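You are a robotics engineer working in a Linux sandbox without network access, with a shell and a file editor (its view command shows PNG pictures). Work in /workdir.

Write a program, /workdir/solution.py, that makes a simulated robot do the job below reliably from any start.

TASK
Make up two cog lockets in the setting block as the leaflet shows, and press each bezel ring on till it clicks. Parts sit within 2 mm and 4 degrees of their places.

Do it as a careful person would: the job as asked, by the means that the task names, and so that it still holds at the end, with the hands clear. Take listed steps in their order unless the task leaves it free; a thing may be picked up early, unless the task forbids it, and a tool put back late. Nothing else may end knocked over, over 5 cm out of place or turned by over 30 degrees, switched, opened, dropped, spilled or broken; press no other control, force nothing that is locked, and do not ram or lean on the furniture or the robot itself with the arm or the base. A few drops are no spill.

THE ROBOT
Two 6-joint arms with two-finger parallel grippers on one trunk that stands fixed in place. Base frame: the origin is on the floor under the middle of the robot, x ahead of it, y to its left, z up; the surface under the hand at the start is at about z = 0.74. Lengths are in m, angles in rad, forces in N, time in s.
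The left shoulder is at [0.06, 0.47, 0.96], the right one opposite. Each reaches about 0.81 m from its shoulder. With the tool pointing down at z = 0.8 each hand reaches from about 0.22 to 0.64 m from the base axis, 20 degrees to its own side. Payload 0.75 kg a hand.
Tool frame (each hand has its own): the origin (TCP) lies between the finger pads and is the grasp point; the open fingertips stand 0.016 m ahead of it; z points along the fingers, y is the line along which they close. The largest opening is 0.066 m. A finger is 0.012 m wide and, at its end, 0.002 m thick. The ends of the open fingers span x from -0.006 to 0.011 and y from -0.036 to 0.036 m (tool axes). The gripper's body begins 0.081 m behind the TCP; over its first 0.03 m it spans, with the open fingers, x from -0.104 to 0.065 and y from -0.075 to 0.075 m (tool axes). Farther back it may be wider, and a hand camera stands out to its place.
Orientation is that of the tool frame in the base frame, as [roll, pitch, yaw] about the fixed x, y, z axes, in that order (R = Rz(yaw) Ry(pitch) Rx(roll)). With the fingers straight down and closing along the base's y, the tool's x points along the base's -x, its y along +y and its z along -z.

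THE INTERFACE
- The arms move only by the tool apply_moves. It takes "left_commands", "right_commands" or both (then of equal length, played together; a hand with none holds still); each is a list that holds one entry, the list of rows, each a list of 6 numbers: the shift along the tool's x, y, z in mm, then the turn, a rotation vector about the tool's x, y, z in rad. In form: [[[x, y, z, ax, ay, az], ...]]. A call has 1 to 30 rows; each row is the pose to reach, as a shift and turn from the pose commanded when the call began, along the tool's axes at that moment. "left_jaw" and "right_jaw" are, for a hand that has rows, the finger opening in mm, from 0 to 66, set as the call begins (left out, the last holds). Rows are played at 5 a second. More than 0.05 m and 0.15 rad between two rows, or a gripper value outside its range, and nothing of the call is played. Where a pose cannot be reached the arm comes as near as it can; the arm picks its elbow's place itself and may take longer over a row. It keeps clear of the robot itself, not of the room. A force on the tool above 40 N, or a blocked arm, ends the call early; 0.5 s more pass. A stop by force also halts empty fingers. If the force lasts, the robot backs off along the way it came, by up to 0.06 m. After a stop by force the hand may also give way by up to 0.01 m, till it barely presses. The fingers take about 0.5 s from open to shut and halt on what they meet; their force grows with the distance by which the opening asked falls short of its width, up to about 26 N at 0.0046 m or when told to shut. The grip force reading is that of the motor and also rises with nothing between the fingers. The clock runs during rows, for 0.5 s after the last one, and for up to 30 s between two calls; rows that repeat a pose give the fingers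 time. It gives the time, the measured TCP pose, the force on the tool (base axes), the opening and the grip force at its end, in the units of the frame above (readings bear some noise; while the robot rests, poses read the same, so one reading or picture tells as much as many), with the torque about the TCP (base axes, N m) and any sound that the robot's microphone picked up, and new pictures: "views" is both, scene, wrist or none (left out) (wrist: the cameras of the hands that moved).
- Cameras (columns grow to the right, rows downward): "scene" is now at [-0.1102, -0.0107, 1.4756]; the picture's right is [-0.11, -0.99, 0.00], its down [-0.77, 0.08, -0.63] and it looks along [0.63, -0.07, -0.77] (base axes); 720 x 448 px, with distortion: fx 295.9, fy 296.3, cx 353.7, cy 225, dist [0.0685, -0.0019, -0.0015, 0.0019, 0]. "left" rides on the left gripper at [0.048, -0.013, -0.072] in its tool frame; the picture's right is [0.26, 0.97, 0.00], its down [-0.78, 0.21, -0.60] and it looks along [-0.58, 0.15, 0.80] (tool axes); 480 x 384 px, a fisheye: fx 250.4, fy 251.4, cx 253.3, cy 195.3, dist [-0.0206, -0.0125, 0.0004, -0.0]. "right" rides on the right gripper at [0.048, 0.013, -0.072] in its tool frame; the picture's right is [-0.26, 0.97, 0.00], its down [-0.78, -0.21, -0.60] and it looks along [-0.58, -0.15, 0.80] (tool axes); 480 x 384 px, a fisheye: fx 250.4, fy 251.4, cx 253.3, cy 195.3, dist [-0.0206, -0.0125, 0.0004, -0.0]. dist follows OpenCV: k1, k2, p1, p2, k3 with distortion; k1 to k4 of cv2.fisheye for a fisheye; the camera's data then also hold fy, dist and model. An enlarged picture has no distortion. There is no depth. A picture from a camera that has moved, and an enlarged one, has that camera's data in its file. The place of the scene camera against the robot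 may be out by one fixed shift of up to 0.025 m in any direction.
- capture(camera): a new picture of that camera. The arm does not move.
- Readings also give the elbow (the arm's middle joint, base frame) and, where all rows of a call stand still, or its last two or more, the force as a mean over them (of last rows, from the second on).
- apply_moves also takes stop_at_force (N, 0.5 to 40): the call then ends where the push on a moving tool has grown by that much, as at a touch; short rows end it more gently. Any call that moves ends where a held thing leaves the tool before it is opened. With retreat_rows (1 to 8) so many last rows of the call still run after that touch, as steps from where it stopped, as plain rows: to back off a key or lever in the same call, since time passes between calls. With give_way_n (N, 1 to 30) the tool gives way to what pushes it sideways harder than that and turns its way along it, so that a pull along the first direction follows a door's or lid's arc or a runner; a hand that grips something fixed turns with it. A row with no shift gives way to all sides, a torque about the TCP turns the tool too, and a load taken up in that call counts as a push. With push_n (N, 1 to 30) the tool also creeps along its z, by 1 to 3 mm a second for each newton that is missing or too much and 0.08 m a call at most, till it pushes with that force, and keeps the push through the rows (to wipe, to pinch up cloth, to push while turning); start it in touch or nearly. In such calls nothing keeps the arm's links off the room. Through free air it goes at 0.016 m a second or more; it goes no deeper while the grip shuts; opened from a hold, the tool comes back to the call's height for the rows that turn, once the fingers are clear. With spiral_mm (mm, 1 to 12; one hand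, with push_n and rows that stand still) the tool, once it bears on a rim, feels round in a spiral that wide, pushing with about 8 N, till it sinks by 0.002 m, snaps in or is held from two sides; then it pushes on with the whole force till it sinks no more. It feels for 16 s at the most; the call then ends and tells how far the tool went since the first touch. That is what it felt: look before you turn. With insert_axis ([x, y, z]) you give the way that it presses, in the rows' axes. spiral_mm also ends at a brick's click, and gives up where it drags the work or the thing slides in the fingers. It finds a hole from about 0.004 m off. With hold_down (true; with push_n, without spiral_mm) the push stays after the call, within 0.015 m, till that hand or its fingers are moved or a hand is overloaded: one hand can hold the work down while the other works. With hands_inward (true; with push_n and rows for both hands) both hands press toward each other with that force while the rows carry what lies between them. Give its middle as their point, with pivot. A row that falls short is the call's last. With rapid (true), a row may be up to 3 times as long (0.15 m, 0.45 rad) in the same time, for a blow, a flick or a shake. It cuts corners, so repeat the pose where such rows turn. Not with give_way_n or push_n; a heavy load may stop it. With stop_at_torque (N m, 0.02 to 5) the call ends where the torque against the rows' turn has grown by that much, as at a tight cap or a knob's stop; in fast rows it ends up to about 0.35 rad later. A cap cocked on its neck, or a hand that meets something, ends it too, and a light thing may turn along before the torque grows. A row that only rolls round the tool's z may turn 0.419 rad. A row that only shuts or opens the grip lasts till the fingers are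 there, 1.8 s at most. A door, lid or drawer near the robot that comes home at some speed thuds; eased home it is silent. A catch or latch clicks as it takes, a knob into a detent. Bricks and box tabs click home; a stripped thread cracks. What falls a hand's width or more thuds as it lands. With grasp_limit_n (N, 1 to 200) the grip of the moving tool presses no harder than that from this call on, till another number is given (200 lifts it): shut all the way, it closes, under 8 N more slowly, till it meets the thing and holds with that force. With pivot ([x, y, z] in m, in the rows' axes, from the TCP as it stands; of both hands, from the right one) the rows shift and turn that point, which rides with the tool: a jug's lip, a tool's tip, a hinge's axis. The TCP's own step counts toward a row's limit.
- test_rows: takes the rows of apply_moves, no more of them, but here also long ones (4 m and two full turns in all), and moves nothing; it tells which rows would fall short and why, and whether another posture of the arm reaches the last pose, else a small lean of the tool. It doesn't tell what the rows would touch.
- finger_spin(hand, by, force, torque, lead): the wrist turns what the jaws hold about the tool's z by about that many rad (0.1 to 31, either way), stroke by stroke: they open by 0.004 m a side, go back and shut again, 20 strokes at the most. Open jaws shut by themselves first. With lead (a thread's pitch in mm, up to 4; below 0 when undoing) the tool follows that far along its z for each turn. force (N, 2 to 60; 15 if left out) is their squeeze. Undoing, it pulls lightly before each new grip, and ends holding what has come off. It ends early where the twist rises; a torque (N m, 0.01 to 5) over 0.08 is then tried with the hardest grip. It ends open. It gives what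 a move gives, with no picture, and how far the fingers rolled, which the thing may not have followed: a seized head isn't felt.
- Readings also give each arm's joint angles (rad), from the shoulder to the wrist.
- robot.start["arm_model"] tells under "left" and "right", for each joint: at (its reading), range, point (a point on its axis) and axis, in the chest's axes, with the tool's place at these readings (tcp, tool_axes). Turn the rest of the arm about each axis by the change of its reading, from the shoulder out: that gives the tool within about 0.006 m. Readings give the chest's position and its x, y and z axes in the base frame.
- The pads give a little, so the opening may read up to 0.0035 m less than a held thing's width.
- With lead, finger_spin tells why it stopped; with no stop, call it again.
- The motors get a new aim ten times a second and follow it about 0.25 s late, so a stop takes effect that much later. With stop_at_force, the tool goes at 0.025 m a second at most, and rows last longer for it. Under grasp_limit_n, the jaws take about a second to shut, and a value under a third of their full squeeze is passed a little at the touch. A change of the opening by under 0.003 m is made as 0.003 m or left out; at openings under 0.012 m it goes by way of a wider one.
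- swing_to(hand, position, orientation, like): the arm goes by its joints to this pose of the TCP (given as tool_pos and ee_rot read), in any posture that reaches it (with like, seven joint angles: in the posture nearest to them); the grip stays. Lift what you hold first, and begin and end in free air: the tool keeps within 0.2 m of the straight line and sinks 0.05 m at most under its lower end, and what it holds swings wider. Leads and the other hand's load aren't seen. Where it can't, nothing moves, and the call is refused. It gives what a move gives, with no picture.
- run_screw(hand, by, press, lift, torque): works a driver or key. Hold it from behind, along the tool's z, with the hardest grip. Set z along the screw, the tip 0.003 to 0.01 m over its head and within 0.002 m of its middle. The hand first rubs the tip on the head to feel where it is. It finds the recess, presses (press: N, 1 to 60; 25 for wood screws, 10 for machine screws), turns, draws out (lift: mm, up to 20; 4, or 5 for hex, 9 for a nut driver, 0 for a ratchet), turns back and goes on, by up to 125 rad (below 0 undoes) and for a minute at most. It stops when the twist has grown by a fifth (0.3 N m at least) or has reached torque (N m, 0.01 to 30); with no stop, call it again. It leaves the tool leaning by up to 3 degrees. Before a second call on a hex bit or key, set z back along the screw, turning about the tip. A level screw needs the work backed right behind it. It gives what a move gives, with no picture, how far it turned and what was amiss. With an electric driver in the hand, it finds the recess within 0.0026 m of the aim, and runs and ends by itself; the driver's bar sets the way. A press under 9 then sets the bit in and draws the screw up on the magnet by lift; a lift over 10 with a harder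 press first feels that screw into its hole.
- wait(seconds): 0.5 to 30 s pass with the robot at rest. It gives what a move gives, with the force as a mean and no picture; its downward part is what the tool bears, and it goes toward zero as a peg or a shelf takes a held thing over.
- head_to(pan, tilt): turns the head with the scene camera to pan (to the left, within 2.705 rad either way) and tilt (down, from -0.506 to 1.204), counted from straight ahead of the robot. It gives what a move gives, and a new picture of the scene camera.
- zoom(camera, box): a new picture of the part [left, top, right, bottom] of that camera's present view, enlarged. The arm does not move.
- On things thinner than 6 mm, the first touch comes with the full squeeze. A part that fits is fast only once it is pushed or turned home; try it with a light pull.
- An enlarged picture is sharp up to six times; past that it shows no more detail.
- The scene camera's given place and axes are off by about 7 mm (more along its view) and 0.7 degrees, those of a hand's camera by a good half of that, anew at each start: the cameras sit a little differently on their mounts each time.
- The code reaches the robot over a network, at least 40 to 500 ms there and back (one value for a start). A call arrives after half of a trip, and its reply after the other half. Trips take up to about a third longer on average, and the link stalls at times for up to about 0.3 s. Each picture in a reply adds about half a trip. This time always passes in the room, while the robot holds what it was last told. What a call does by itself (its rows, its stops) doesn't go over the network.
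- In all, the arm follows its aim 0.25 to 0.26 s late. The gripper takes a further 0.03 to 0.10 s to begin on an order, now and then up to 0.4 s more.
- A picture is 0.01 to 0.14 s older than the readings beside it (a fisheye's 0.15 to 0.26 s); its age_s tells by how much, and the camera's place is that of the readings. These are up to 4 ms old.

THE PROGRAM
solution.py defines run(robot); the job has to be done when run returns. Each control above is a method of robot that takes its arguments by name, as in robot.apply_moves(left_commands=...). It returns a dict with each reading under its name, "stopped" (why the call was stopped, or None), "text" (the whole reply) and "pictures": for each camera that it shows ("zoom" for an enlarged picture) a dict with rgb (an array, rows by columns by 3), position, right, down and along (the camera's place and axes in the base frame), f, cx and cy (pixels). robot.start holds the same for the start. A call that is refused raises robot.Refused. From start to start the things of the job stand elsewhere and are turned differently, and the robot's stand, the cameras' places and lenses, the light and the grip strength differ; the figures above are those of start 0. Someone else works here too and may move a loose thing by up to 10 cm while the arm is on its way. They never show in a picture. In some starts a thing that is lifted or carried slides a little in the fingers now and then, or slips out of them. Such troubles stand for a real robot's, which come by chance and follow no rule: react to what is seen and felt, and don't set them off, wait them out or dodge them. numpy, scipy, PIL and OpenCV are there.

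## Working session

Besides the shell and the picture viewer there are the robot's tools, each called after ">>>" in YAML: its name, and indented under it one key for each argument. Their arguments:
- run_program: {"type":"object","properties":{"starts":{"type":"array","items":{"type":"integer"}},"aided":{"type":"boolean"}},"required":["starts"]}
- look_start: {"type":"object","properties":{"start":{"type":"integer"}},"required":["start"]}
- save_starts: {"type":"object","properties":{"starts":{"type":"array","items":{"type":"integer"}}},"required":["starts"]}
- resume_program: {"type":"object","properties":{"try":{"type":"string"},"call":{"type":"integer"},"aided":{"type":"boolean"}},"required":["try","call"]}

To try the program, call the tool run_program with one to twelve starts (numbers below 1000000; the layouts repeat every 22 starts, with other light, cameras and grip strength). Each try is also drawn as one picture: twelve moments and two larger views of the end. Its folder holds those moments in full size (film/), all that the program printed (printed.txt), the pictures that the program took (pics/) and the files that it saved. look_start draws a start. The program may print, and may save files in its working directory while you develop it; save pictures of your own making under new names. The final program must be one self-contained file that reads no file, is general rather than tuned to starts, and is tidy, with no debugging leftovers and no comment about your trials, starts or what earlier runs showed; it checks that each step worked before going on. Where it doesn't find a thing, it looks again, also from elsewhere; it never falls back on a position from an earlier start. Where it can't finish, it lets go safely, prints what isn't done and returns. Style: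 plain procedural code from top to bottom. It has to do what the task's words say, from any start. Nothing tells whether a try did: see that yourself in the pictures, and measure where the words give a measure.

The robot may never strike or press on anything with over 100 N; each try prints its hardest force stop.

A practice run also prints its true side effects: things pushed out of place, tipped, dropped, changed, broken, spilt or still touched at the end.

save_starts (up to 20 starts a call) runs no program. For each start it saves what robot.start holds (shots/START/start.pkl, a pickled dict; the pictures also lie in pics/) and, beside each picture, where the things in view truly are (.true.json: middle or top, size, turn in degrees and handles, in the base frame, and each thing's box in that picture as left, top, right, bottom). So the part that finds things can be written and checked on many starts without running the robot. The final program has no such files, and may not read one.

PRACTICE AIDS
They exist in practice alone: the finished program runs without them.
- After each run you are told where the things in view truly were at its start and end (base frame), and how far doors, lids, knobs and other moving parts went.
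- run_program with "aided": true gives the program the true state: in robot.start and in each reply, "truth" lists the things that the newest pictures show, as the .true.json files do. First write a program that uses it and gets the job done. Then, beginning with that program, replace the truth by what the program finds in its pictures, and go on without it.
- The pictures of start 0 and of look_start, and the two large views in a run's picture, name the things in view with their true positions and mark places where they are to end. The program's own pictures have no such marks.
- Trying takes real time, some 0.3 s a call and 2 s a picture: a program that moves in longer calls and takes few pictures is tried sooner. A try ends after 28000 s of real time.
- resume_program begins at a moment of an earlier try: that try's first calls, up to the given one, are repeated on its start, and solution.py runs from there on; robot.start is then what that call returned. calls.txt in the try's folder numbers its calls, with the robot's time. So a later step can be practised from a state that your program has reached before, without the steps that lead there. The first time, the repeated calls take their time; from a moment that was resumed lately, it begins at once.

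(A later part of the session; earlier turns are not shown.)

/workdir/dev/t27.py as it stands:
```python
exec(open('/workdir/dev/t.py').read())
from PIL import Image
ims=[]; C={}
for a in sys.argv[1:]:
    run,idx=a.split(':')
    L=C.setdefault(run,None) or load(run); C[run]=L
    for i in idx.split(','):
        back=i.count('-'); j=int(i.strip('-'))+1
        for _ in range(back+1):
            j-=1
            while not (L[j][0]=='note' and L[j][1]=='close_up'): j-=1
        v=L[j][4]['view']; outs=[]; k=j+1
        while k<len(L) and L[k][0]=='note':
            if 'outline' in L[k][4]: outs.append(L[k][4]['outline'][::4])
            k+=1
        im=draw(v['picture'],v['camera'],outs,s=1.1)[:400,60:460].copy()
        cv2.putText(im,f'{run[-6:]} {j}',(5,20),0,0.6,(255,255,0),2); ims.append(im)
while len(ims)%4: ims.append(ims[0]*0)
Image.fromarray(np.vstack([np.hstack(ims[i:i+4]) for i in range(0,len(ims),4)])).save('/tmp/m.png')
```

>>> run_program:
  starts: [50,51,52,53,54,55,66,67,68,69,70,71]
  aided: true

```text
start 50: the program ran to its end; ended at 839 s after 398 calls; force stops 0; side effects: none; picture: runs/029_start50/film.png
truly, at the start (base frame, m): locket case middle [0.471, 0.095, 0.765], turned -90.0 degrees; finished brass disc middle [0.467, 0.175, 0.761], turned -90.0 degrees; copper cog middle [0.579, 0.015, 0.762], turned -90.0 degrees; domed lens middle [0.562, 0.095, 0.765], turned -90.0 degrees; locket case middle [0.471, -0.195, 0.765], turned -90.0 degrees; finished brass disc middle [0.467, -0.275, 0.761], turned -90.0 degrees; copper cog middle [0.579, -0.115, 0.762], turned -90.0 degrees; bezel ring middle [0.562, 0.178, 0.764], turned -90.0 degrees; bezel ring middle [0.562, -0.278, 0.764], turned -90.0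 degrees; setting block middle [0.482, -0.05, 0.762], turned -90.0 degrees; blue job board middle [0.517, -0.05, 0.752], turned -90.0 degrees
truly, at the end (base frame, m): locket case middle [0.486, -0.005, 0.777], turned -89.0 degrees; finished brass disc middle [0.482, -0.005, 0.776], turned -102.0 degrees; copper cog middle [0.483, -0.005, 0.778], turned -89.0 degrees; domed lens middle [0.481, -0.005, 0.783], turned -103.0 degrees; locket case middle [0.486, -0.095, 0.777], turned -90.0 degrees; finished brass disc middle [0.481, -0.095, 0.776], turned -74.0 degrees; copper cog middle [0.481, -0.095, 0.778], turned -90.0 degrees; domed lens middle [0.481, -0.095, 0.783], turned -78.0 degrees; bezel ring middle [0.481, -0.005, 0.781], turned -109.0 degrees; bezel ring middle [0.481, -0.095, 0.781], turned -69.0 degrees; wax tin middle [0.462, -0.66, 0.748], turned -90.0 degrees; pendant box middle [0.372, -0.66, 0.749], turned -86.0 degrees; teal mailer left inner wall middle [0.282, -0.686, 0.741], turned to -0.0 degrees (shut 90.0, open 0.0); teal mailer left lid wing middle [0.437, -0.764, 0.741], turned to 0.0 degrees (shut 90.0, open 0.0); setting block middle [0.482, -0.05, 0.762], turned -90.0 degrees; blue job board middle [0.517, -0.05, 0.752], turned -90.0 degrees
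truly, parts that move: teal mailer left inner wall turns from 90 (shut) to 0 (open) degrees: -0 at the start, -0 to -0 on the way, -0 at the end; teal mailer left wall top turns from 90 (shut) to 0 (open) degrees: -0 at the start, -0 to -0 on the way, -0 at the end; teal mailer left lid wing turns from 90 (shut) to 0 (open) degrees: 0 at the start, 0 to 0 on the way, 0 at the end; teal mailer left back ear turns from 90 (shut) to 0 (open) degrees: 0 at the start, 0 to 0 on the way, 0 at the end
The left case: the case was not found.
The right locket is made up.
The left locket is made up.

start 51: the program ran to its end; ended at 1001 s after 432 calls; force stops 0; side effects: none; picture: runs/029_start51/film.png
truly, at the start (base frame, m): locket case middle [0.471, 0.045, 0.765], turned -90.0 degrees; finished brass disc middle [0.467, 0.125, 0.761], turned -90.0 degrees; copper cog middle [0.579, -0.035, 0.762], turned -90.0 degrees; domed lens middle [0.562, 0.045, 0.765], turned -90.0 degrees; locket case middle [0.471, -0.245, 0.765], turned -90.0 degrees; finished brass disc middle [0.467, -0.325, 0.761], turned -90.0 degrees; copper cog middle [0.579, -0.165, 0.762], turned -90.0 degrees; bezel ring middle [0.562, 0.128, 0.764], turned -90.0 degrees; bezel ring middle [0.562, -0.328, 0.764], turned -90.0 degrees; setting block middle [0.482, -0.1, 0.762], turned -90.0 degrees; blue job board middle [0.517, -0.1, 0.752], turned -90.0 degrees
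truly, at the end (base frame, m): locket case middle [0.486, -0.055, 0.777], turned -90.0 degrees; finished brass disc middle [0.482, -0.055, 0.776], turned -101.0 degrees; copper cog middle [0.482, -0.055, 0.778], turned -90.0 degrees; domed lens middle [0.482, -0.055, 0.783], turned -101.0 degrees; locket case middle [0.487, -0.145, 0.777], turned -90.0 degrees; finished brass disc middle [0.483, -0.145, 0.776], turned -72.0 degrees; copper cog middle [0.482, -0.145, 0.778], turned -90.0 degrees; domed lens middle [0.482, -0.145, 0.783], turned -75.0 degrees; bezel ring middle [0.482, -0.055, 0.781], turned -107.0 degrees; bezel ring middle [0.483, -0.145, 0.781], turned -73.0 degrees; wax tin middle [0.462, -0.71, 0.748], turned -90.0 degrees; pendant box middle [0.372, -0.71, 0.749], turned -86.0 degrees; setting block middle [0.483, -0.1, 0.762], turned -90.0 degrees; blue job board middle [0.518, -0.1, 0.752], turned -90.0 degrees; teal mailer left inner wall middle [0.282, -0.736, 0.741], turned to -0.0 degrees (shut 90.0, open 0.0); teal mailer left lid wing middle [0.437, -0.814, 0.741], turned to 0.0 degrees (shut 90.0, open 0.0)
truly, parts that move: teal mailer left inner wall turns from 90 (shut) to 0 (open) degrees: -0 at the start, -0 to -0 on the way, -0 at the end; teal mailer left wall top turns from 90 (shut) to 0 (open) degrees: -0 at the start, -0 to -0 on the way, -0 at the end; teal mailer left lid wing turns from 90 (shut) to 0 (open) degrees: 0 at the start, 0 to 0 on the way, 0 at the end
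The right locket is made up.
The left locket is made up.

start 52: the program ran to its end; ended at 963 s after 464 calls; force stops 0; side effects: none; picture: runs/029_start52/film.png
truly, at the start (base frame, m): locket case middle [0.471, 0.095, 0.765], turned -90.0 degrees; finished brass disc middle [0.467, 0.175, 0.761], turned -90.0 degrees; copper cog middle [0.579, 0.015, 0.762], turned -90.0 degrees; domed lens middle [0.562, 0.095, 0.765], turned -90.0 degrees; locket case middle [0.471, -0.195, 0.765], turned -90.0 degrees; finished brass disc middle [0.467, -0.275, 0.761], turned -90.0 degrees; copper cog middle [0.579, -0.115, 0.762], turned -90.0 degrees; bezel ring middle [0.562, 0.178, 0.764], turned -90.0 degrees; bezel ring middle [0.562, -0.278, 0.764], turned -90.0 degrees; setting block middle [0.482, -0.05, 0.762], turned -90.0 degrees; blue job board middle [0.517, -0.05, 0.752], turned -90.0 degrees
truly, at the end (base frame, m): locket case middle [0.488, -0.006, 0.777], turned -89.0 degrees; finished brass disc middle [0.483, -0.007, 0.776], turned -105.0 degrees; copper cog middle [0.484, -0.006, 0.778], turned -90.0 degrees; domed lens middle [0.483, -0.006, 0.783], turned -102.0 degrees; locket case middle [0.487, -0.096, 0.777], turned -90.0 degrees; finished brass disc middle [0.483, -0.096, 0.776], turned -74.0 degrees; copper cog middle [0.483, -0.097, 0.778], turned -91.0 degrees; domed lens middle [0.483, -0.096, 0.783], turned -78.0 degrees; bezel ring middle [0.483, -0.006, 0.781], turned -109.0 degrees; bezel ring middle [0.483, -0.096, 0.781], turned -70.0 degrees; wax tin middle [0.462, -0.66, 0.748], turned -90.0 degrees; pendant box middle [0.372, -0.66, 0.749], turned -86.0 degrees; teal mailer left inner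 wall middle [0.282, -0.686, 0.741], turned to -0.0 degrees (shut 90.0, open 0.0); teal mailer left lid wing middle [0.437, -0.764, 0.741], turned to 0.0 degrees (shut 90.0, open 0.0); setting block middle [0.483, -0.051, 0.762], turned -90.0 degrees; blue job board middle [0.517, -0.05, 0.752], turned -90.0 degrees
truly, parts that move: teal mailer left inner wall turns from 90 (shut) to 0 (open) degrees: -0 at the start, -0 to -0 on the way, -0 at the end; teal mailer left wall top turns from 90 (shut) to 0 (open) degrees: -0 at the start, -0 to -0 on the way, -0 at the end; teal mailer left lid wing turns from 90 (shut) to 0 (open) degrees: 0 at the start, 0 to 0 on the way, 0 at the end; teal mailer left back ear turns from 90 (shut) to 0 (open) degrees: 0 at the start, 0 to 0 on the way, 0 at the end
The left case: the case was not found.
The right locket is made up.
The left locket is made up.

start 53: the program ran to its end; ended at 700 s after 365 calls; force stops 0; side effects: none; picture: runs/029_start53/film.png
truly, at the start (base frame, m): locket case middle [0.471, 0.045, 0.765], turned -90.0 degrees; finished brass disc middle [0.467, 0.125, 0.761], turned -90.0 degrees; copper cog middle [0.579, -0.035, 0.762], turned -90.0 degrees; domed lens middle [0.562, 0.045, 0.765], turned -90.0 degrees; locket case middle [0.471, -0.245, 0.765], turned -90.0 degrees; finished brass disc middle [0.467, -0.325, 0.761], turned -90.0 degrees; copper cog middle [0.579, -0.165, 0.762], turned -90.0 degrees; domed lens middle [0.562, -0.245, 0.765], turned -90.0 degrees; bezel ring middle [0.562, 0.128, 0.764], turned -90.0 degrees; bezel ring middle [0.562, -0.328, 0.764], turned -90.0 degrees; setting block middle [0.482, -0.1, 0.762], turned -90.0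 degrees; blue job board middle [0.517, -0.1, 0.752], turned -90.0 degrees
truly, at the end (base frame, m): locket case middle [0.487, -0.056, 0.777], turned -90.0 degrees; finished brass disc middle [0.482, -0.056, 0.776], turned -102.0 degrees; copper cog middle [0.483, -0.055, 0.778], turned -90.0 degrees; domed lens middle [0.482, -0.056, 0.783], turned -101.0 degrees; locket case middle [0.486, -0.145, 0.777], turned -90.0 degrees; finished brass disc middle [0.482, -0.145, 0.776], turned -72.0 degrees; copper cog middle [0.482, -0.145, 0.778], turned -90.0 degrees; domed lens middle [0.482, -0.145, 0.783], turned -77.0 degrees; bezel ring middle [0.482, -0.056, 0.781], turned -107.0 degrees; bezel ring middle [0.482, -0.145, 0.781], turned -68.0 degrees; wax tin middle [0.462, -0.71, 0.748], turned -90.0 degrees; pendant box middle [0.372, -0.71, 0.749], turned -86.0 degrees; setting block middle [0.482, -0.1, 0.762], turned -90.0 degrees; blue job board middle [0.517, -0.1, 0.752], turned -90.0 degrees; teal mailer left inner wall middle [0.282, -0.736, 0.741], turned to -0.0 degrees (shut 90.0, open 0.0); teal mailer left lid wing middle [0.437, -0.814, 0.741], turned to 0.0 degrees (shut 90.0, open 0.0)
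truly, parts that move: teal mailer left inner wall turns from 90 (shut) to 0 (open) degrees: -0 at the start, -0 to -0 on the way, -0 at the end; teal mailer left wall top turns from 90 (shut) to 0 (open) degrees: -0 at the start, -0 to -0 on the way, -0 at the end; teal mailer left lid wing turns from 90 (shut) to 0 (open) degrees: 0 at the start, 0 to 0 on the way, 0 at the end
The right locket is made up.
The left locket is made up.

start 54: the program ran to its end; ended at 959 s after 463 calls; force stops 0; side effects: none; picture: runs/029_start54/film.png
truly, at the start (base frame, m): locket case middle [0.471, 0.045, 0.765], turned -90.0 degrees; finished brass disc middle [0.467, 0.125, 0.761], turned -90.0 degrees; copper cog middle [0.579, -0.035, 0.762], turned -90.0 degrees; domed lens middle [0.562, 0.045, 0.765], turned -90.0 degrees; locket case middle [0.471, -0.245, 0.765], turned -90.0 degrees; finished brass disc middle [0.467, -0.325, 0.761], turned -90.0 degrees; copper cog middle [0.579, -0.165, 0.762], turned -90.0 degrees; bezel ring middle [0.562, 0.128, 0.764], turned -90.0 degrees; bezel ring middle [0.562, -0.328, 0.764], turned -90.0 degrees; setting block middle [0.482, -0.1, 0.762], turned -90.0 degrees; blue job board middle [0.517, -0.1, 0.752], turned -90.0 degrees
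truly, at the end (base frame, m): locket case middle [0.486, -0.056, 0.777], turned -90.0 degrees; finished brass disc middle [0.482, -0.056, 0.776], turned -97.0 degrees; copper cog middle [0.482, -0.055, 0.778], turned -90.0 degrees; domed lens middle [0.481, -0.055, 0.783], turned -100.0 degrees; locket case middle [0.485, -0.145, 0.777], turned -90.0 degrees; finished brass disc middle [0.481, -0.145, 0.776], turned -72.0 degrees; copper cog middle [0.481, -0.145, 0.778], turned -90.0 degrees; domed lens middle [0.481, -0.145, 0.783], turned -77.0 degrees; bezel ring middle [0.481, -0.056, 0.781], turned -106.0 degrees; bezel ring middle [0.481, -0.145, 0.781], turned -70.0 degrees; wax tin middle [0.462, -0.71, 0.748], turned -90.0 degrees; pendant box middle [0.372, -0.71, 0.749], turned -86.0 degrees; setting block middle [0.482, -0.1, 0.762], turned -90.0 degrees; blue job board middle [0.517, -0.1, 0.752], turned -90.0 degrees; locket leaflet middle [0.761, -0.144, 0.873], turned -94.0 degrees; teal mailer left inner wall middle [0.282, -0.736, 0.741], turned to -0.0 degrees (shut 90.0, open 0.0)
truly, parts that move: teal mailer left inner wall turns from 90 (shut) to 0 (open) degrees: -0 at the start, -0 to -0 on the way, -0 at the end; teal mailer left wall top turns from 90 (shut) to 0 (open) degrees: -0 at the start, -0 to -0 on the way, -0 at the end
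The right locket is made up.
The left locket is made up.

start 55: the program ran to its end; ended at 919 s after 423 calls; force stops 0; side effects: none; picture: runs/029_start55/film.png
truly, at the start (base frame, m): locket case middle [0.471, 0.095, 0.765], turned -90.0 degrees; finished brass disc middle [0.467, 0.175, 0.761], turned -90.0 degrees; copper cog middle [0.579, 0.015, 0.762], turned -90.0 degrees; domed lens middle [0.562, 0.095, 0.765], turned -90.0 degrees; locket case middle [0.471, -0.195, 0.765], turned -90.0 degrees; finished brass disc middle [0.467, -0.275, 0.761], turned -90.0 degrees; copper cog middle [0.579, -0.115, 0.762], turned -90.0 degrees; domed lens middle [0.562, -0.195, 0.765], turned -90.0 degrees; bezel ring middle [0.562, 0.178, 0.764], turned -90.0 degrees; bezel ring middle [0.562, -0.278, 0.764], turned -90.0 degrees; setting block middle [0.482, -0.05, 0.762], turned -90.0 degrees; blue job board middle [0.517, -0.05, 0.752], turned -90.0 degrees
truly, at the end (base frame, m): locket case middle [0.486, -0.006, 0.777], turned -90.0 degrees; finished brass disc middle [0.482, -0.006, 0.776], turned -102.0 degrees; copper cog middle [0.482, -0.006, 0.778], turned -90.0 degrees; domed lens middle [0.482, -0.006, 0.783], turned -101.0 degrees; locket case middle [0.486, -0.096, 0.777], turned -90.0 degrees; finished brass disc middle [0.482, -0.096, 0.776], turned -73.0 degrees; copper cog middle [0.482, -0.096, 0.778], turned -90.0 degrees; domed lens middle [0.482, -0.096, 0.783], turned -77.0 degrees; bezel ring middle [0.482, -0.006, 0.781], turned -109.0 degrees; bezel ring middle [0.482, -0.096, 0.781], turned -70.0 degrees; wax tin middle [0.462, -0.66, 0.748], turned -90.0 degrees; pendant box middle [0.372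, -0.66, 0.749], turned -86.0 degrees; teal mailer left inner wall middle [0.282, -0.686, 0.741], turned to -0.0 degrees (shut 90.0, open 0.0); teal mailer left lid wing middle [0.437, -0.764, 0.741], turned to 0.0 degrees (shut 90.0, open 0.0); teal mailer left back ear middle [0.359, -0.753, 0.741], turned to 0.0 degrees (shut 90.0, open 0.0); teal mailer left wall top middle [0.282, -0.715, 0.741], turned to -0.0 degrees (shut 90.0, open 0.0)
truly, parts that move: teal mailer left inner wall turns from 90 (shut) to 0 (open) degrees: -0 at the start, -0 to -0 on the way, -0 at the end; teal mailer left wall top turns from 90 (shut) to 0 (open) degrees: -0 at the start, -0 to -0 on the way, -0 at the end; teal mailer left lid wing turns from 90 (shut) to 0 (open) degrees: 0 at the start, 0 to 0 on the way, 0 at the end; teal mailer left back ear turns from 90 (shut) to 0 (open) degrees: 0 at the start, 0 to 0 on the way, 0 at the end
The right locket is made up.
The left locket is made up.

start 66: the program ran to its end; ended at 1008 s after 413 calls; force stops 0; side effects: none; picture: runs/029_start66/film.png
truly, at the start (base frame, m): locket case middle [0.471, 0.045, 0.765], turned -90.0 degrees; finished brass disc middle [0.467, 0.125, 0.761], turned -90.0 degrees; copper cog middle [0.579, -0.035, 0.762], turned -90.0 degrees; domed lens middle [0.562, 0.045, 0.765], turned -90.0 degrees; locket case middle [0.471, -0.245, 0.765], turned -90.0 degrees; finished brass disc middle [0.467, -0.325, 0.761], turned -90.0 degrees; copper cog middle [0.579, -0.165, 0.762], turned -90.0 degrees; domed lens middle [0.562, -0.245, 0.765], turned -90.0 degrees; bezel ring middle [0.562, 0.128, 0.764], turned -90.0 degrees; bezel ring middle [0.562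, -0.328, 0.764], turned -90.0 degrees; setting block middle [0.482, -0.1, 0.762], turned -90.0 degrees; blue job board middle [0.517, -0.1, 0.752], turned -90.0 degrees
truly, at the end (base frame, m): locket case middle [0.486, -0.056, 0.777], turned -90.0 degrees; finished brass disc middle [0.482, -0.056, 0.776], turned -101.0 degrees; copper cog middle [0.482, -0.056, 0.778], turned -90.0 degrees; domed lens middle [0.481, -0.056, 0.783], turned -101.0 degrees; locket case middle [0.486, -0.146, 0.777], turned -90.0 degrees; finished brass disc middle [0.482, -0.146, 0.776], turned -72.0 degrees; copper cog middle [0.481, -0.146, 0.778], turned -90.0 degrees; domed lens middle [0.482, -0.145, 0.783], turned -75.0 degrees; bezel ring middle [0.481, -0.056, 0.781], turned -106.0 degrees; bezel ring middle [0.482, -0.146, 0.781], turned -69.0 degrees; wax tin middle [0.462, -0.71, 0.748], turned -90.0 degrees; pendant box middle [0.372, -0.71, 0.749], turned -86.0 degrees; setting block middle [0.482, -0.1, 0.762], turned -90.0 degrees; blue job board middle [0.517, -0.1, 0.752], turned -90.0 degrees; teal mailer left inner wall middle [0.282, -0.736, 0.741], turned to -0.0 degrees (shut 90.0, open 0.0); locket leaflet middle [0.768, -0.165, 0.873], turned -95.0 degrees
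truly, parts that move: teal mailer left inner wall turns from 90 (shut) to 0 (open) degrees: -0 at the start, -0 to -0 on the way, -0 at the end
The right locket is made up.
The left locket is made up.

start 67: the program ran to its end; ended at 1451 s after 679 calls; force stops 0; side effects: none; picture: runs/029_start67/film.png
truly, at the start (base frame, m): locket case middle [0.471, 0.045, 0.765], turned -90.0 degrees; finished brass disc middle [0.467, 0.125, 0.761], turned -90.0 degrees; copper cog middle [0.579, -0.035, 0.762], turned -90.0 degrees; domed lens middle [0.562, 0.045, 0.765], turned -90.0 degrees; locket case middle [0.471, -0.245, 0.765], turned -90.0 degrees; finished brass disc middle [0.467, -0.325, 0.761], turned -90.0 degrees; copper cog middle [0.579, -0.165, 0.762], turned -90.0 degrees; domed lens middle [0.562, -0.245, 0.765], turned -90.0 degrees; bezel ring middle [0.562, 0.128, 0.764], turned -90.0 degrees; bezel ring middle [0.562, -0.328, 0.764], turned -90.0 degrees; teal mailer left inner wall middle [0.282, -0.736, 0.741], turned to -0.0 degrees (shut 90.0, open 0.0); pendant box middle [0.372, -0.71, 0.749], turned -86.0 degrees; teal mailer left wall top middle [0.282, -0.765, 0.741], turned to -0.0 degrees (shut 90.0, open 0.0); teal mailer left outer wall middle [0.282, -0.795, 0.741], turned to -0.0 degrees (shut 90.0, open 0.0); teal mailer left back ear middle [0.359, -0.803, 0.741], turned to 0.0 degrees (shut 90.0, open 0.0); teal mailer left front ear middle [0.205, -0.803, 0.741], turned to -0.0 degrees (shut 90.0, open 0.0)
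truly, at the end (base frame, m): locket case middle [0.487, -0.056, 0.777], turned -90.0 degrees; finished brass disc middle [0.482, -0.055, 0.776], turned -90.0 degrees; copper cog middle [0.483, -0.056, 0.778], turned -90.0 degrees; domed lens middle [0.482, -0.056, 0.783], turned -101.0 degrees; locket case middle [0.486, -0.146, 0.777], turned -89.0 degrees; finished brass disc middle [0.482, -0.146, 0.776], turned -71.0 degrees; copper cog middle [0.482, -0.146, 0.778], turned -90.0 degrees; domed lens middle [0.482, -0.146, 0.783], turned -76.0 degrees; bezel ring middle [0.482, -0.056, 0.781], turned -105.0 degrees; bezel ring middle [0.482, -0.146, 0.781], turned -65.0 degrees; wax tin middle [0.462, -0.71, 0.748], turned -90.0 degrees; pendant box middle [0.372, -0.71, 0.749], turned -86.0 degrees; setting block middle [0.482, -0.1, 0.762], turned -90.0 degrees; blue job board middle [0.517, -0.1, 0.752], turned -90.0 degrees; teal mailer left inner wall middle [0.282, -0.736, 0.741], turned to -0.0 degrees (shut 90.0, open 0.0); teal mailer left lid wing middle [0.437, -0.814, 0.741], turned to 0.0 degrees (shut 90.0, open 0.0)
truly, parts that move: teal mailer left inner wall turns from 90 (shut) to 0 (open) degrees: -0 at the start, -0 to -0 on the way, -0 at the end; teal mailer left wall top turns from 90 (shut) to 0 (open) degrees: -0 at the start, -0 to -0 on the way, -0 at the end; teal mailer left outer wall turns from 90 (shut) to 0 (open) degrees: -0 at the start, -0 to -0 on the way, -0 at the end; teal mailer left back ear turns from 90 (shut) to 0 (open) degrees: 0 at the start, 0 to 0 on the way, 0 at the end; teal mailer left front ear turns from 90 (shut) to 0 (open) degrees: -0 at the start, -0 to -0 on the way, -0 at the end; teal mailer left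 lid wing turns from 90 (shut) to 0 (open) degrees: 0 at the start, 0 to 0 on the way, 0 at the end
The right bezel: the board was not recognised.
The right bezel: the bezel was not found.
The right bezel: the bezel was not found.
The right bezel: the bezel was not found.
The right bezel: the bezel was not found.
The right locket is made up.
The left locket is made up.

start 68: the program ran to its end; ended at 924 s after 405 calls; force stops 0; side effects: none; picture: runs/029_start68/film.png
truly, at the start (base frame, m): locket case middle [0.471, 0.045, 0.765], turned -90.0 degrees; finished brass disc middle [0.467, 0.125, 0.761], turned -90.0 degrees; copper cog middle [0.579, -0.035, 0.762], turned -90.0 degrees; domed lens middle [0.562, 0.045, 0.765], turned -90.0 degrees; locket case middle [0.471, -0.245, 0.765], turned -90.0 degrees; finished brass disc middle [0.467, -0.325, 0.761], turned -90.0 degrees; copper cog middle [0.579, -0.165, 0.762], turned -90.0 degrees; domed lens middle [0.562, -0.245, 0.765], turned -90.0 degrees; bezel ring middle [0.562, 0.128, 0.764], turned -90.0 degrees; bezel ring middle [0.562, -0.328, 0.764], turned -90.0 degrees; setting block middle [0.482, -0.1, 0.762], turned -90.0 degrees; blue job board middle [0.517, -0.1, 0.752], turned -90.0 degrees
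truly, at the end (base frame, m): locket case middle [0.486, -0.056, 0.777], turned -91.0 degrees; finished brass disc middle [0.481, -0.056, 0.776], turned -101.0 degrees; copper cog middle [0.482, -0.056, 0.778], turned -90.0 degrees; domed lens middle [0.482, -0.056, 0.783], turned -101.0 degrees; locket case middle [0.486, -0.146, 0.777], turned -90.0 degrees; finished brass disc middle [0.482, -0.146, 0.776], turned -72.0 degrees; copper cog middle [0.482, -0.146, 0.778], turned -90.0 degrees; domed lens middle [0.482, -0.146, 0.783], turned -76.0 degrees; bezel ring middle [0.482, -0.056, 0.781], turned -107.0 degrees; bezel ring middle [0.482, -0.146, 0.781], turned -70.0 degrees; wax tin middle [0.462, -0.71, 0.748], turned -90.0 degrees; pendant box middle [0.372, -0.71, 0.749], turned -86.0 degrees; setting block middle [0.482, -0.1, 0.762], turned -90.0 degrees; blue job board middle [0.517, -0.1, 0.752], turned -90.0 degrees; teal mailer left inner wall middle [0.282, -0.736, 0.741], turned to -0.0 degrees (shut 90.0, open 0.0); locket leaflet middle [0.781, -0.187, 0.873], turned -93.0 degrees
truly, parts that move: teal mailer left inner wall turns from 90 (shut) to 0 (open) degrees: -0 at the start, -0 to -0 on the way, -0 at the end; teal mailer left wall top turns from 90 (shut) to 0 (open) degrees: -0 at the start, -0 to -0 on the way, -0 at the end
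The right locket is made up.
The left locket is made up.

start 69: the program ran to its end; ended at 3072 s after 1346 calls; force stops 0; side effects: none; picture: runs/029_start69/film.png
truly, at the start (base frame, m): locket case middle [0.471, 0.045, 0.765], turned -90.0 degrees; finished brass disc middle [0.467, 0.125, 0.761], turned -90.0 degrees; copper cog middle [0.579, -0.035, 0.762], turned -90.0 degrees; domed lens middle [0.562, 0.045, 0.765], turned -90.0 degrees; locket case middle [0.471, -0.245, 0.765], turned -90.0 degrees; finished brass disc middle [0.467, -0.325, 0.761], turned -90.0 degrees; copper cog middle [0.579, -0.165, 0.762], turned -90.0 degrees; bezel ring middle [0.562, 0.128, 0.764], turned -90.0 degrees; bezel ring middle [0.562, -0.328, 0.764], turned -90.0 degrees; setting block middle [0.482, -0.1, 0.762], turned -90.0 degrees; blue job board middle [0.517, -0.1, 0.752], turned -90.0 degrees
truly, at the end (base frame, m): locket case middle [0.491, -0.056, 0.777], turned -90.0 degrees; finished brass disc middle [0.487, -0.056, 0.776], turned -103.0 degrees; copper cog middle [0.488, -0.056, 0.778], turned -89.0 degrees; domed lens middle [0.418, -0.06, 0.753], turned -153.0 degrees; locket case middle [0.487, -0.147, 0.777], turned -91.0 degrees; finished brass disc middle [0.482, -0.146, 0.776], turned -74.0 degrees; copper cog middle [0.482, -0.146, 0.778], turned -92.0 degrees; domed lens middle [0.483, -0.146, 0.783], turned -79.0 degrees; bezel ring middle [0.562, 0.128, 0.764], turned -90.0 degrees; bezel ring middle [0.483, -0.147, 0.781], turned -69.0 degrees; wax tin middle [0.462, -0.71, 0.748], turned -90.0 degrees; pendant box middle [0.372, -0.71, 0.749], turned -86.0 degrees; setting block middle [0.485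, -0.101, 0.762], turned -92.0 degrees; blue job board middle [0.517, -0.1, 0.752], turned -90.0 degrees; teal mailer left inner wall middle [0.282, -0.736, 0.741], turned to -0.0 degrees (shut 90.0, open 0.0); locket leaflet middle [0.782, -0.166, 0.873], turned -94.0 degrees
truly, parts that move: teal mailer left inner wall turns from 90 (shut) to 0 (open) degrees: -0 at the start, -0 to -0 on the way, -0 at the end; teal mailer left wall top turns from 90 (shut) to 0 (open) degrees: -0 at the start, -0 to -0 on the way, -0 at the end; teal mailer left lid wing turns from 90 (shut) to 0 (open) degrees: 0 at the start, 0 to 0 on the way, 0 at the end
The left lens: the lens was not found.
The left lens: the lens was not found.
The left lens: the lens was not found.
The left lens: the lens was not found.
The left lens: the lens was not found.
The left lens: the fingers missed the lens.
The left lens: the lens was not found.
The right locket is made up.
Not done: the left locket still needs its lens, bezel.

start 70: the program ran to its end; ended at 784 s after 392 calls; force stops 0; side effects: none; picture: runs/029_start70/film.png
truly, at the start (base frame, m): locket case middle [0.471, 0.045, 0.765], turned -90.0 degrees; finished brass disc middle [0.467, 0.125, 0.761], turned -90.0 degrees; copper cog middle [0.579, -0.035, 0.762], turned -90.0 degrees; domed lens middle [0.562, 0.045, 0.765], turned -90.0 degrees; locket case middle [0.471, -0.245, 0.765], turned -90.0 degrees; finished brass disc middle [0.467, -0.325, 0.761], turned -90.0 degrees; copper cog middle [0.579, -0.165, 0.762], turned -90.0 degrees; bezel ring middle [0.562, 0.128, 0.764], turned -90.0 degrees; bezel ring middle [0.562, -0.328, 0.764], turned -90.0 degrees; setting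 block middle [0.482, -0.1, 0.762], turned -90.0 degrees; blue job board middle [0.517, -0.1, 0.752], turned -90.0 degrees
truly, at the end (base frame, m): locket case middle [0.486, -0.056, 0.777], turned -90.0 degrees; finished brass disc middle [0.482, -0.056, 0.776], turned -101.0 degrees; copper cog middle [0.482, -0.055, 0.778], turned -90.0 degrees; domed lens middle [0.482, -0.056, 0.783], turned -101.0 degrees; locket case middle [0.486, -0.145, 0.777], turned -90.0 degrees; finished brass disc middle [0.482, -0.145, 0.776], turned -72.0 degrees; copper cog middle [0.482, -0.145, 0.778], turned -90.0 degrees; domed lens middle [0.482, -0.146, 0.783], turned -77.0 degrees; bezel ring middle [0.482, -0.056, 0.781], turned -107.0 degrees; bezel ring middle [0.482, -0.145, 0.781], turned -69.0 degrees; wax tin middle [0.462, -0.71, 0.748], turned -90.0 degrees; pendant box middle [0.372, -0.71, 0.749], turned -86.0 degrees; setting block middle [0.482, -0.1, 0.762], turned -90.0 degrees; blue job board middle [0.517, -0.1, 0.752], turned -90.0 degrees; teal mailer left inner wall middle [0.282, -0.736, 0.741], turned to -0.0 degrees (shut 90.0, open 0.0); teal mailer left wall top middle [0.282, -0.765, 0.741], turned to -0.0 degrees (shut 90.0, open 0.0)
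truly, parts that move: teal mailer left inner wall turns from 90 (shut) to 0 (open) degrees: -0 at the start, -0 to -0 on the way, -0 at the end; teal mailer left wall top turns from 90 (shut) to 0 (open) degrees: -0 at the start, -0 to -0 on the way, -0 at the end; teal mailer left lid wing turns from 90 (shut) to 0 (open) degrees: 0 at the start, 0 to 0 on the way, 0 at the end
The right locket is made up.
The left locket is made up.

start 71: the program ran to its end; ended at 728 s after 365 calls; force stops 0; side effects: none; picture: runs/029_start71/film.png
truly, at the start (base frame, m): locket case middle [0.471, 0.045, 0.765], turned -90.0 degrees; finished brass disc middle [0.467, 0.125, 0.761], turned -90.0 degrees; copper cog middle [0.579, -0.035, 0.762], turned -90.0 degrees; domed lens middle [0.562, 0.045, 0.765], turned -90.0 degrees; locket case middle [0.471, -0.245, 0.765], turned -90.0 degrees; finished brass disc middle [0.467, -0.325, 0.761], turned -90.0 degrees; copper cog middle [0.579, -0.165, 0.762], turned -90.0 degrees; domed lens middle [0.562, -0.245, 0.765], turned -90.0 degrees; bezel ring middle [0.562, 0.128, 0.764], turned -90.0 degrees; bezel ring middle [0.562, -0.328, 0.764], turned -90.0 degrees; setting block middle [0.482, -0.1, 0.762], turned -90.0 degrees; blue job board middle [0.517, -0.1, 0.752], turned -90.0 degrees; locket leaflet middle [0.813, -0.165, 0.873], turned -88.0 degrees
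truly, at the end (base frame, m): locket case middle [0.487, -0.056, 0.777], turned -90.0 degrees; finished brass disc middle [0.483, -0.056, 0.776], turned -101.0 degrees; copper cog middle [0.483, -0.055, 0.778], turned -90.0 degrees; domed lens middle [0.482, -0.055, 0.783], turned -101.0 degrees; locket case middle [0.486, -0.146, 0.777], turned -89.0 degrees; finished brass disc middle [0.482, -0.145, 0.776], turned -72.0 degrees; copper cog middle [0.483, -0.146, 0.778], turned -90.0 degrees; domed lens middle [0.482, -0.146, 0.783], turned -77.0 degrees; bezel ring middle [0.482, -0.056, 0.781], turned -107.0 degrees; bezel ring middle [0.482, -0.146, 0.781], turned -69.0 degrees; wax tin middle [0.462, -0.71, 0.748], turned -90.0 degrees; pendant box middle [0.372, -0.71, 0.749], turned -86.0 degrees; setting block middle [0.482, -0.1, 0.762], turned -90.0 degrees; blue job board middle [0.517, -0.1, 0.752], turned -90.0 degrees; teal mailer left inner wall middle [0.282, -0.736, 0.741], turned to -0.0 degrees (shut 90.0, open 0.0); teal mailer left wall top middle [0.282, -0.765, 0.741], turned to -0.0 degrees (shut 90.0, open 0.0)
truly, parts that move: teal mailer left inner wall turns from 90 (shut) to 0 (open) degrees: -0 at the start, -0 to -0 on the way, -0 at the end; teal mailer left wall top turns from 90 (shut) to 0 (open) degrees: -0 at the start, -0 to -0 on the way, -0 at the end
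The right locket is made up.
The left locket is made up.
```

```bash
cd /workdir; cp -r src dev/src_029; for s in 50 52; do awk '/PART  case 1/,/PART  disc -1/' runs/029_start$s/notes.txt | grep -E "inspect|TROUBLE|over|lifted|turns|find_part" | cut -c1-150; echo; done; awk '/PART  bezel -1/,/PART  bezel 1/' runs/029_start67/notes.txt | grep -vE "settle|locate|survey|choose" | cut -c1-150 | head -36;  awk '/PART  bezel -1/,/PART  bezel 1/' runs/029_start67/notes.txt | grep -E "inspect|pressed|lifted" | cut -c1-150
```

```text
106 find_part  case 0.93 0.99 [-15.3  144.88  18.88] 0
120 lifted l [ 1.6  -0.08  2.05] 0.0 0.96 50.3 ('case', [-14.4, 100.0, -11.7], 0, 0)
132 over l [0.7  0.45 3.51] -0.3
138 over l [ 0.34  0.08 -0.69] 0.0
143 inspect  case 1 0.47 [0.8 0.1 0. ] ('case', [0.6, 0.0, 0.3], 0, 0)
175 find_part  case 0.4 0.62 [-0.45 47.01 33.19] 5
191 find_part  case 0.1 0.12 [-22.13 144.97  18.17] 20
207 find_part  case 0.27 0.24 [ 83.48 -14.21   9.06] 0
225 find_part  case 0.07 0.12 [168.61 194.18   4.57] 11
240 find_part  case 0.07 0.1 [168.48 193.2    4.56] 10
241 TROUBLE  the case was not found
273 inspect  case 1 0.68 [ 0.6  0.  -0. ] ('case', [0.6, 0.0, 0.3], 0, 0)
277 turns  1 0.74 [-0.09] ('case', [0.6, 0.0, 0.3], 0, 0) ('cog', [97.0, 20.0, -10.0], 0, 0)

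106 find_part  case 0.92 0.99 [-15.27 144.76  18.3 ] 0
122 lifted l [ 0.39 -0.16  1.9 ] -0.7 0.94 50.5 ('case', [-15.4, 100.0, -11.7], 0, 0)
136 over l [1.13 0.18 6.96] -0.1
180 over l [0.37 0.12 0.76] -0.2
185 inspect  case 1 0.51 [ 1.  0. -0.] ('case', [0.6, 0.0, 0.3], 0, 0)
217 find_part  case 0.45 0.64 [-0.39 47.24 34.39] 5
235 find_part  case 0.22 0.28 [-22.11 146.83  16.98] 19
259 find_part  case 0.33 0.39 [79.09 -9.24  8.92] 0
279 find_part  case 0.1 0.13 [168.15 119.96   5.07] 10
294 find_part  case 0.1 0.1 [167.31 106.41   4.62] 11
295 TROUBLE  the case was not found
327 inspect  case 1 0.71 [ 0.4 -0.1 -0. ] ('case', [0.6, 0.0, 0.3], 0, 0)
331 turns  1 0.75 [-0.09] ('case', [0.6, 0.0, 0.3], 0, 0) ('cog', [97.0, 20.0, -10.0], 0, 0)

809 PART  bezel -1 742.7
813 look r [0.35 0.  ] [ -3.11   8.18 -13.69] [ 0.31 -1.04  1.04] block [ 0.36 -0.63] 0.2
814 TROUBLE  the board was not recognised
821 look r [0.97 0.83] [19.12  6.7  -5.37] [ 3.05  2.84 -6.87] block [0.42 1.34] -0.0
824 look l [1.   0.95] [10.45 -8.42 11.16] [-2.82 -4.9  -3.42] block [ 0.29 -0.54] 0.2
829 look r [1.   0.96] [-20.67 -11.8  -12.3 ] [-1.22  1.01 -0.33] block [ 0.29 -0.31] 0.0
833 look r [1.  0.9] [ 2.9  10.13  3.63] [ 0.47 -0.58  0.53] block [ 0.17 -0.28] -0.0
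838 look r [0.93 0.93] [ 7.   10.12  5.44] [ 0.82 -0.14  0.27] block [ 0.03 -0.1 ] -0.2
843 look r [1.   0.73] [10.82 -7.81  2.38] [-0.29 -0.6  -0.76] block [0.61 0.58] -0.0
845 leads  [  0.39  78.   -16.     9.  ] [  0.35 -45.   -34.    25.35] [   0.33   72.   -271.     14.19] [  80.   -228.     21.25]
849 look r [1.   0.91] [-17.26  -9.65  -6.99] [-1.32  0.74 -0.07] block [ 0.35 -0.22] 0.0
853 look r [1.   0.95] [-2.66  3.8  -0.37] [0.23 0.13 0.35] block [ 0.24 -0.17] -0.0
858 find_part  bezel 0.47 0.39 [ -0.26 -44.02  42.03] 6
862 look r [0.9 0. ] [18.57 16.17  9.51] [ 1.01 -0.87  0.23] block [ 0.24 -0.17] -0.0
870 look r [0.91 0.  ] [ 3.31 -4.26  0.67] [-0.13 -0.08 -0.42] block [ 0.24 -0.17] -0.0
875 find_part  bezel 0.43 0.38 [  79.54 -227.7    25.67] 0
879 look r [1.   0.99] [-23.4   -5.75  -9.78] [-0.63  1.03  0.43] block [-0.02  0.01] 0.1
885 look r [1. 1.] [-2.31  4.71  0.21] [0.34 0.21 0.33] block [0.05 0.2 ] -0.1
890 find_part  bezel 0.18 0.01 [ 75.77 -11.84   8.98] 0
894 look r [0.98 0.94] [  5.25 -12.81  -5.52] [-1.24 -0.62 -0.98] block [0.14 2.49] 0.1
900 look r [0.99 0.95] [-3.4  -3.13 -0.7 ] [0.21 0.02 0.2 ] block [-0.   -0.07] -0.0
905 find_part  bezel 0.27 0.18 [-47.14 -28.76  25.82] 40
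909 look r [0.9 0. ] [23.02 24.19 10.79] [ 1.65 -0.66  0.69] block [-0.   -0.07] -0.0
915 look r [0.94 0.07] [ 5.04 -6.87  1.17] [-0.18 -0.28 -0.71] block [ 1.92 -0.08] -0.4
920 find_part  bezel 0.13 0.04 [  67.34 -279.68    7.61] 15
921 TROUBLE  the bezel was not found
929 look r [0.99 0.84] [17.66  5.89 -5.87] [ 2.93  2.66 -6.94] block [0.41 1.  ] -0.0
932 look l [1.   0.92] [ 8.82 -8.04 10.31] [-2.78 -5.4  -3.33] block [ 0.09 -0.01] -0.0
937 look r [1.   0.96] [-19.5  -11.05 -10.52] [-1.28  1.16 -0.16] block [ 0.36 -0.4 ] 0.1
941 look r [1.   0.91] [ 1.88 11.19  2.96] [ 0.58 -0.66  0.51] block [ 0.17 -0.26] -0.0
946 look r [0.94 0.82] [7.57 9.68 5.98] [0.76 0.02 0.22] block [-0.03  0.15] -0.3
951 look r [1.   0.72] [11.38 -8.21  1.45] [-0.2  -0.79 -0.79] block [0.41 0.99] 0.1
953 leads  [  0.4  84.  -16.    9. ] [  0.34 -45.   -34.    25.35] [ 0.32 15.   56.   38.03] [  80.   -228.     21.25]
957 look r [1.  0.9] [-18.24  -9.17  -7.33] [-1.26  0.86 -0.03] block [ 0.37 -0.24] 0.1
963 look r [1.   0.96] [-2.55  4.01  0.47] [0.21 0.09 0.36] block [ 0.25 -0.17] -0.0
968 find_part  bezel 0.42 0.41 [ -0.61 -43.63  41.97] 6
1338 lifted r [-0.57 -0.06  2.57] 0.1 0.95 50.6 ('bezel', [80.0, -184.0, -9.7], 0, 0)
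1385 inspect  bezel -1 0.1 [ 1.5  1.9 -0. ] ('bezel', [0.0, 0.0, 9.3], 25, 0)
1410 pressed r snap [-1.36, -0.22, 22.98] ('bezel', [0.0, -1.0, 7.3], 25, 0)
```

```bash
cd /workdir && awk '/PART  lens 1/,/PART  bezel/' runs/029_start69/notes.txt | grep -E "inspect|TROUBLE|over|lifted|tones|nudged|BLOCKED|grip" | cut -c1-150 | head -60
```

```text
767 grip l [ 78.97 145.11  15.05] 9.0 ('lens', [80.0, 100.0, -9.5], 0, 0)
794 lifted l [1.57 0.06 7.88] -0.2 1.0 39.3 ('lens', [80.0, 101.0, -9.5], 0, 0)
806 over l [-1.18  0.45  4.69] -11.2
832 over l [0.31 0.05 0.2 ] -11.0
837 inspect  lens 1 0.67 [ 0.4 -0.4 -0. ] ('lens', [-6.0, -3.0, 11.5], -11, 9)
838   tones  -0.33 0.35 -0.13 -0.25 325
874 nudged r [-1.22 -1.37 10.28] 44.9 -113
881 nudged r [-2.69  2.23 11.34] 36.6 -113
886 inspect  lens 1 0.68 [ 0.  -0.9 -0. ] ('lens', [-10.2, -11.3, 11.5], -14, 0)
887   tones  -0.29 0.33 -0.21 -0.17 335
910 nudged r [-1.   -1.02 10.37] 44.9 -123
921 nudged r [-0.16 -0.94 10.66] 44.9 -123
940 nudged r [-1.76 -1.94 11.5 ] 44.9 -123
945 inspect  lens 1 0.68 [ 0.1 -0.9  0. ] ('lens', [-10.2, -11.3, 11.5], -14, 0)
946   tones  -0.26 0.3 -0.2 -0.1 320
977 nudged r [-0.07  0.92 12.81] 38.6 -108
982 inspect  lens 1 0.67 [ 0.2 -0.9 -0. ] ('lens', [-10.2, -11.3, 11.5], -14, 0)
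983   tones  -0.26 0.3 -0.19 -0.07 85
1002 nudged r [-0.68  1.26 12.29] 38.3 115
1007 inspect  lens 1 0.67 [ 0.2  0.7 -0. ] ('lens', [-13.3, -7.4, 11.5], -12, 0)
1008   tones  -0.26 0.31 -0.16 -0.09 305
1110 TROUBLE  the lens was not found
1145 inspect  lens 1 0.68 [ 0.4  0.7 -0. ] ('lens', [-13.3, -7.4, 11.5], -12, 0)
1146   tones  -0.29 0.33 -0.12 -0.11 110
1163 nudged r [-0.63 -0.77 10.53] 44.9 102
1216 nudged r [-0.3  -0.26 10.8 ] 44.9 102
1225 nudged r [-1.2  -2.27 10.96] 45.2 102
1230 inspect  lens 1 0.71 [ 0.9 -0.1 -0. ] ('lens', [-12.3, -7.4, 11.5], -12, 0)
1231   tones  -0.27 0.31 -0.2 -0.16 110
1274 nudged r [-1.33 -1.15 10.05] 44.9 102
1303 nudged r [-0.15  1.09 12.39] 38.0 102
1308 inspect  lens 1 0.65 [ 0.5  0.  -0. ] ('lens', [-13.3, -7.4, 11.5], -12, 0)
1309   tones  -0.27 0.31 -0.23 -0.18 110
1326 nudged r [ 0.1   0.43 12.03] 38.6 102
1331 inspect  lens 1 0.66 [ 0.4 -0.2 -0. ] ('lens', [-13.3, -7.4, 11.5], -13, 0)
1332   tones  -0.28 0.32 -0.16 -0.15 110
1347 nudged r [-0.55 -0.09 10.88] 44.9 102
1382 nudged r [-1.31 -1.28 10.  ] 44.9 102
1387 nudged r [-1.    0.16 12.46] 38.9 102
1392 inspect  lens 1 0.68 [ 0.4  0.3 -0. ] ('lens', [-13.3, -7.4, 11.5], -12, 0)
1393   tones  -0.29 0.32 -0.17 -0.12 110
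1488 TROUBLE  the lens was not found
1519 inspect  lens 1 0.67 [ 0.5  0.3 -0. ] ('lens', [-13.3, -7.4, 11.5], -12, 0)
1520   tones  -0.28 0.32 -0.15 -0.1 100
1541 nudged r [-1.1  -1.44 10.3 ] 45.2 112
1576 nudged r [-1.59 -1.41 10.55] 44.9 112
1593 nudged r [ 0.52  0.88 12.29] 39.3 112
1598 inspect  lens 1 0.72 [ 0.   0.8 -0. ] ('lens', [-13.4, -6.4, 11.5], -12, 0)
1599   tones  -0.27 0.32 -0.2 -0.17 110
1614 nudged r [-1.21 -1.73 10.01] 44.9 102
1619 nudged r [ 0.51  0.48 12.54] 37.3 102
1624 inspect  lens 1 0.79 [-0.1  0.7  0. ] ('lens', [-14.4, -6.5, 11.5], -12, 0)
1625   tones  -0.29 0.33 -0.23 -0.26 110
1648 nudged r [ 0.23  0.99 12.47] 36.3 102
1653 inspect  lens 1 0.72 [-0.1  0.7  0. ] ('lens', [-14.4, -6.5, 11.5], -11, 0)
1654   tones  -0.26 0.31 -0.2 -0.14 110
1679 nudged r [-0.18  0.52 12.59] 36.3 102
1684 inspect  lens 1 0.71 [ 0.1  0.7 -0. ] ('lens', [-14.4, -6.5, 11.5], -11, 0)
1685   tones  -0.26 0.31 -0.19 -0.12 315
1786 TROUBLE  the lens was not found
```

```bash
cd /workdir && python3 dev/t27.py 029_start69:794,806,832,837,886,1007 029_start67:875 029_start50:143
```

```text
(no output)
```

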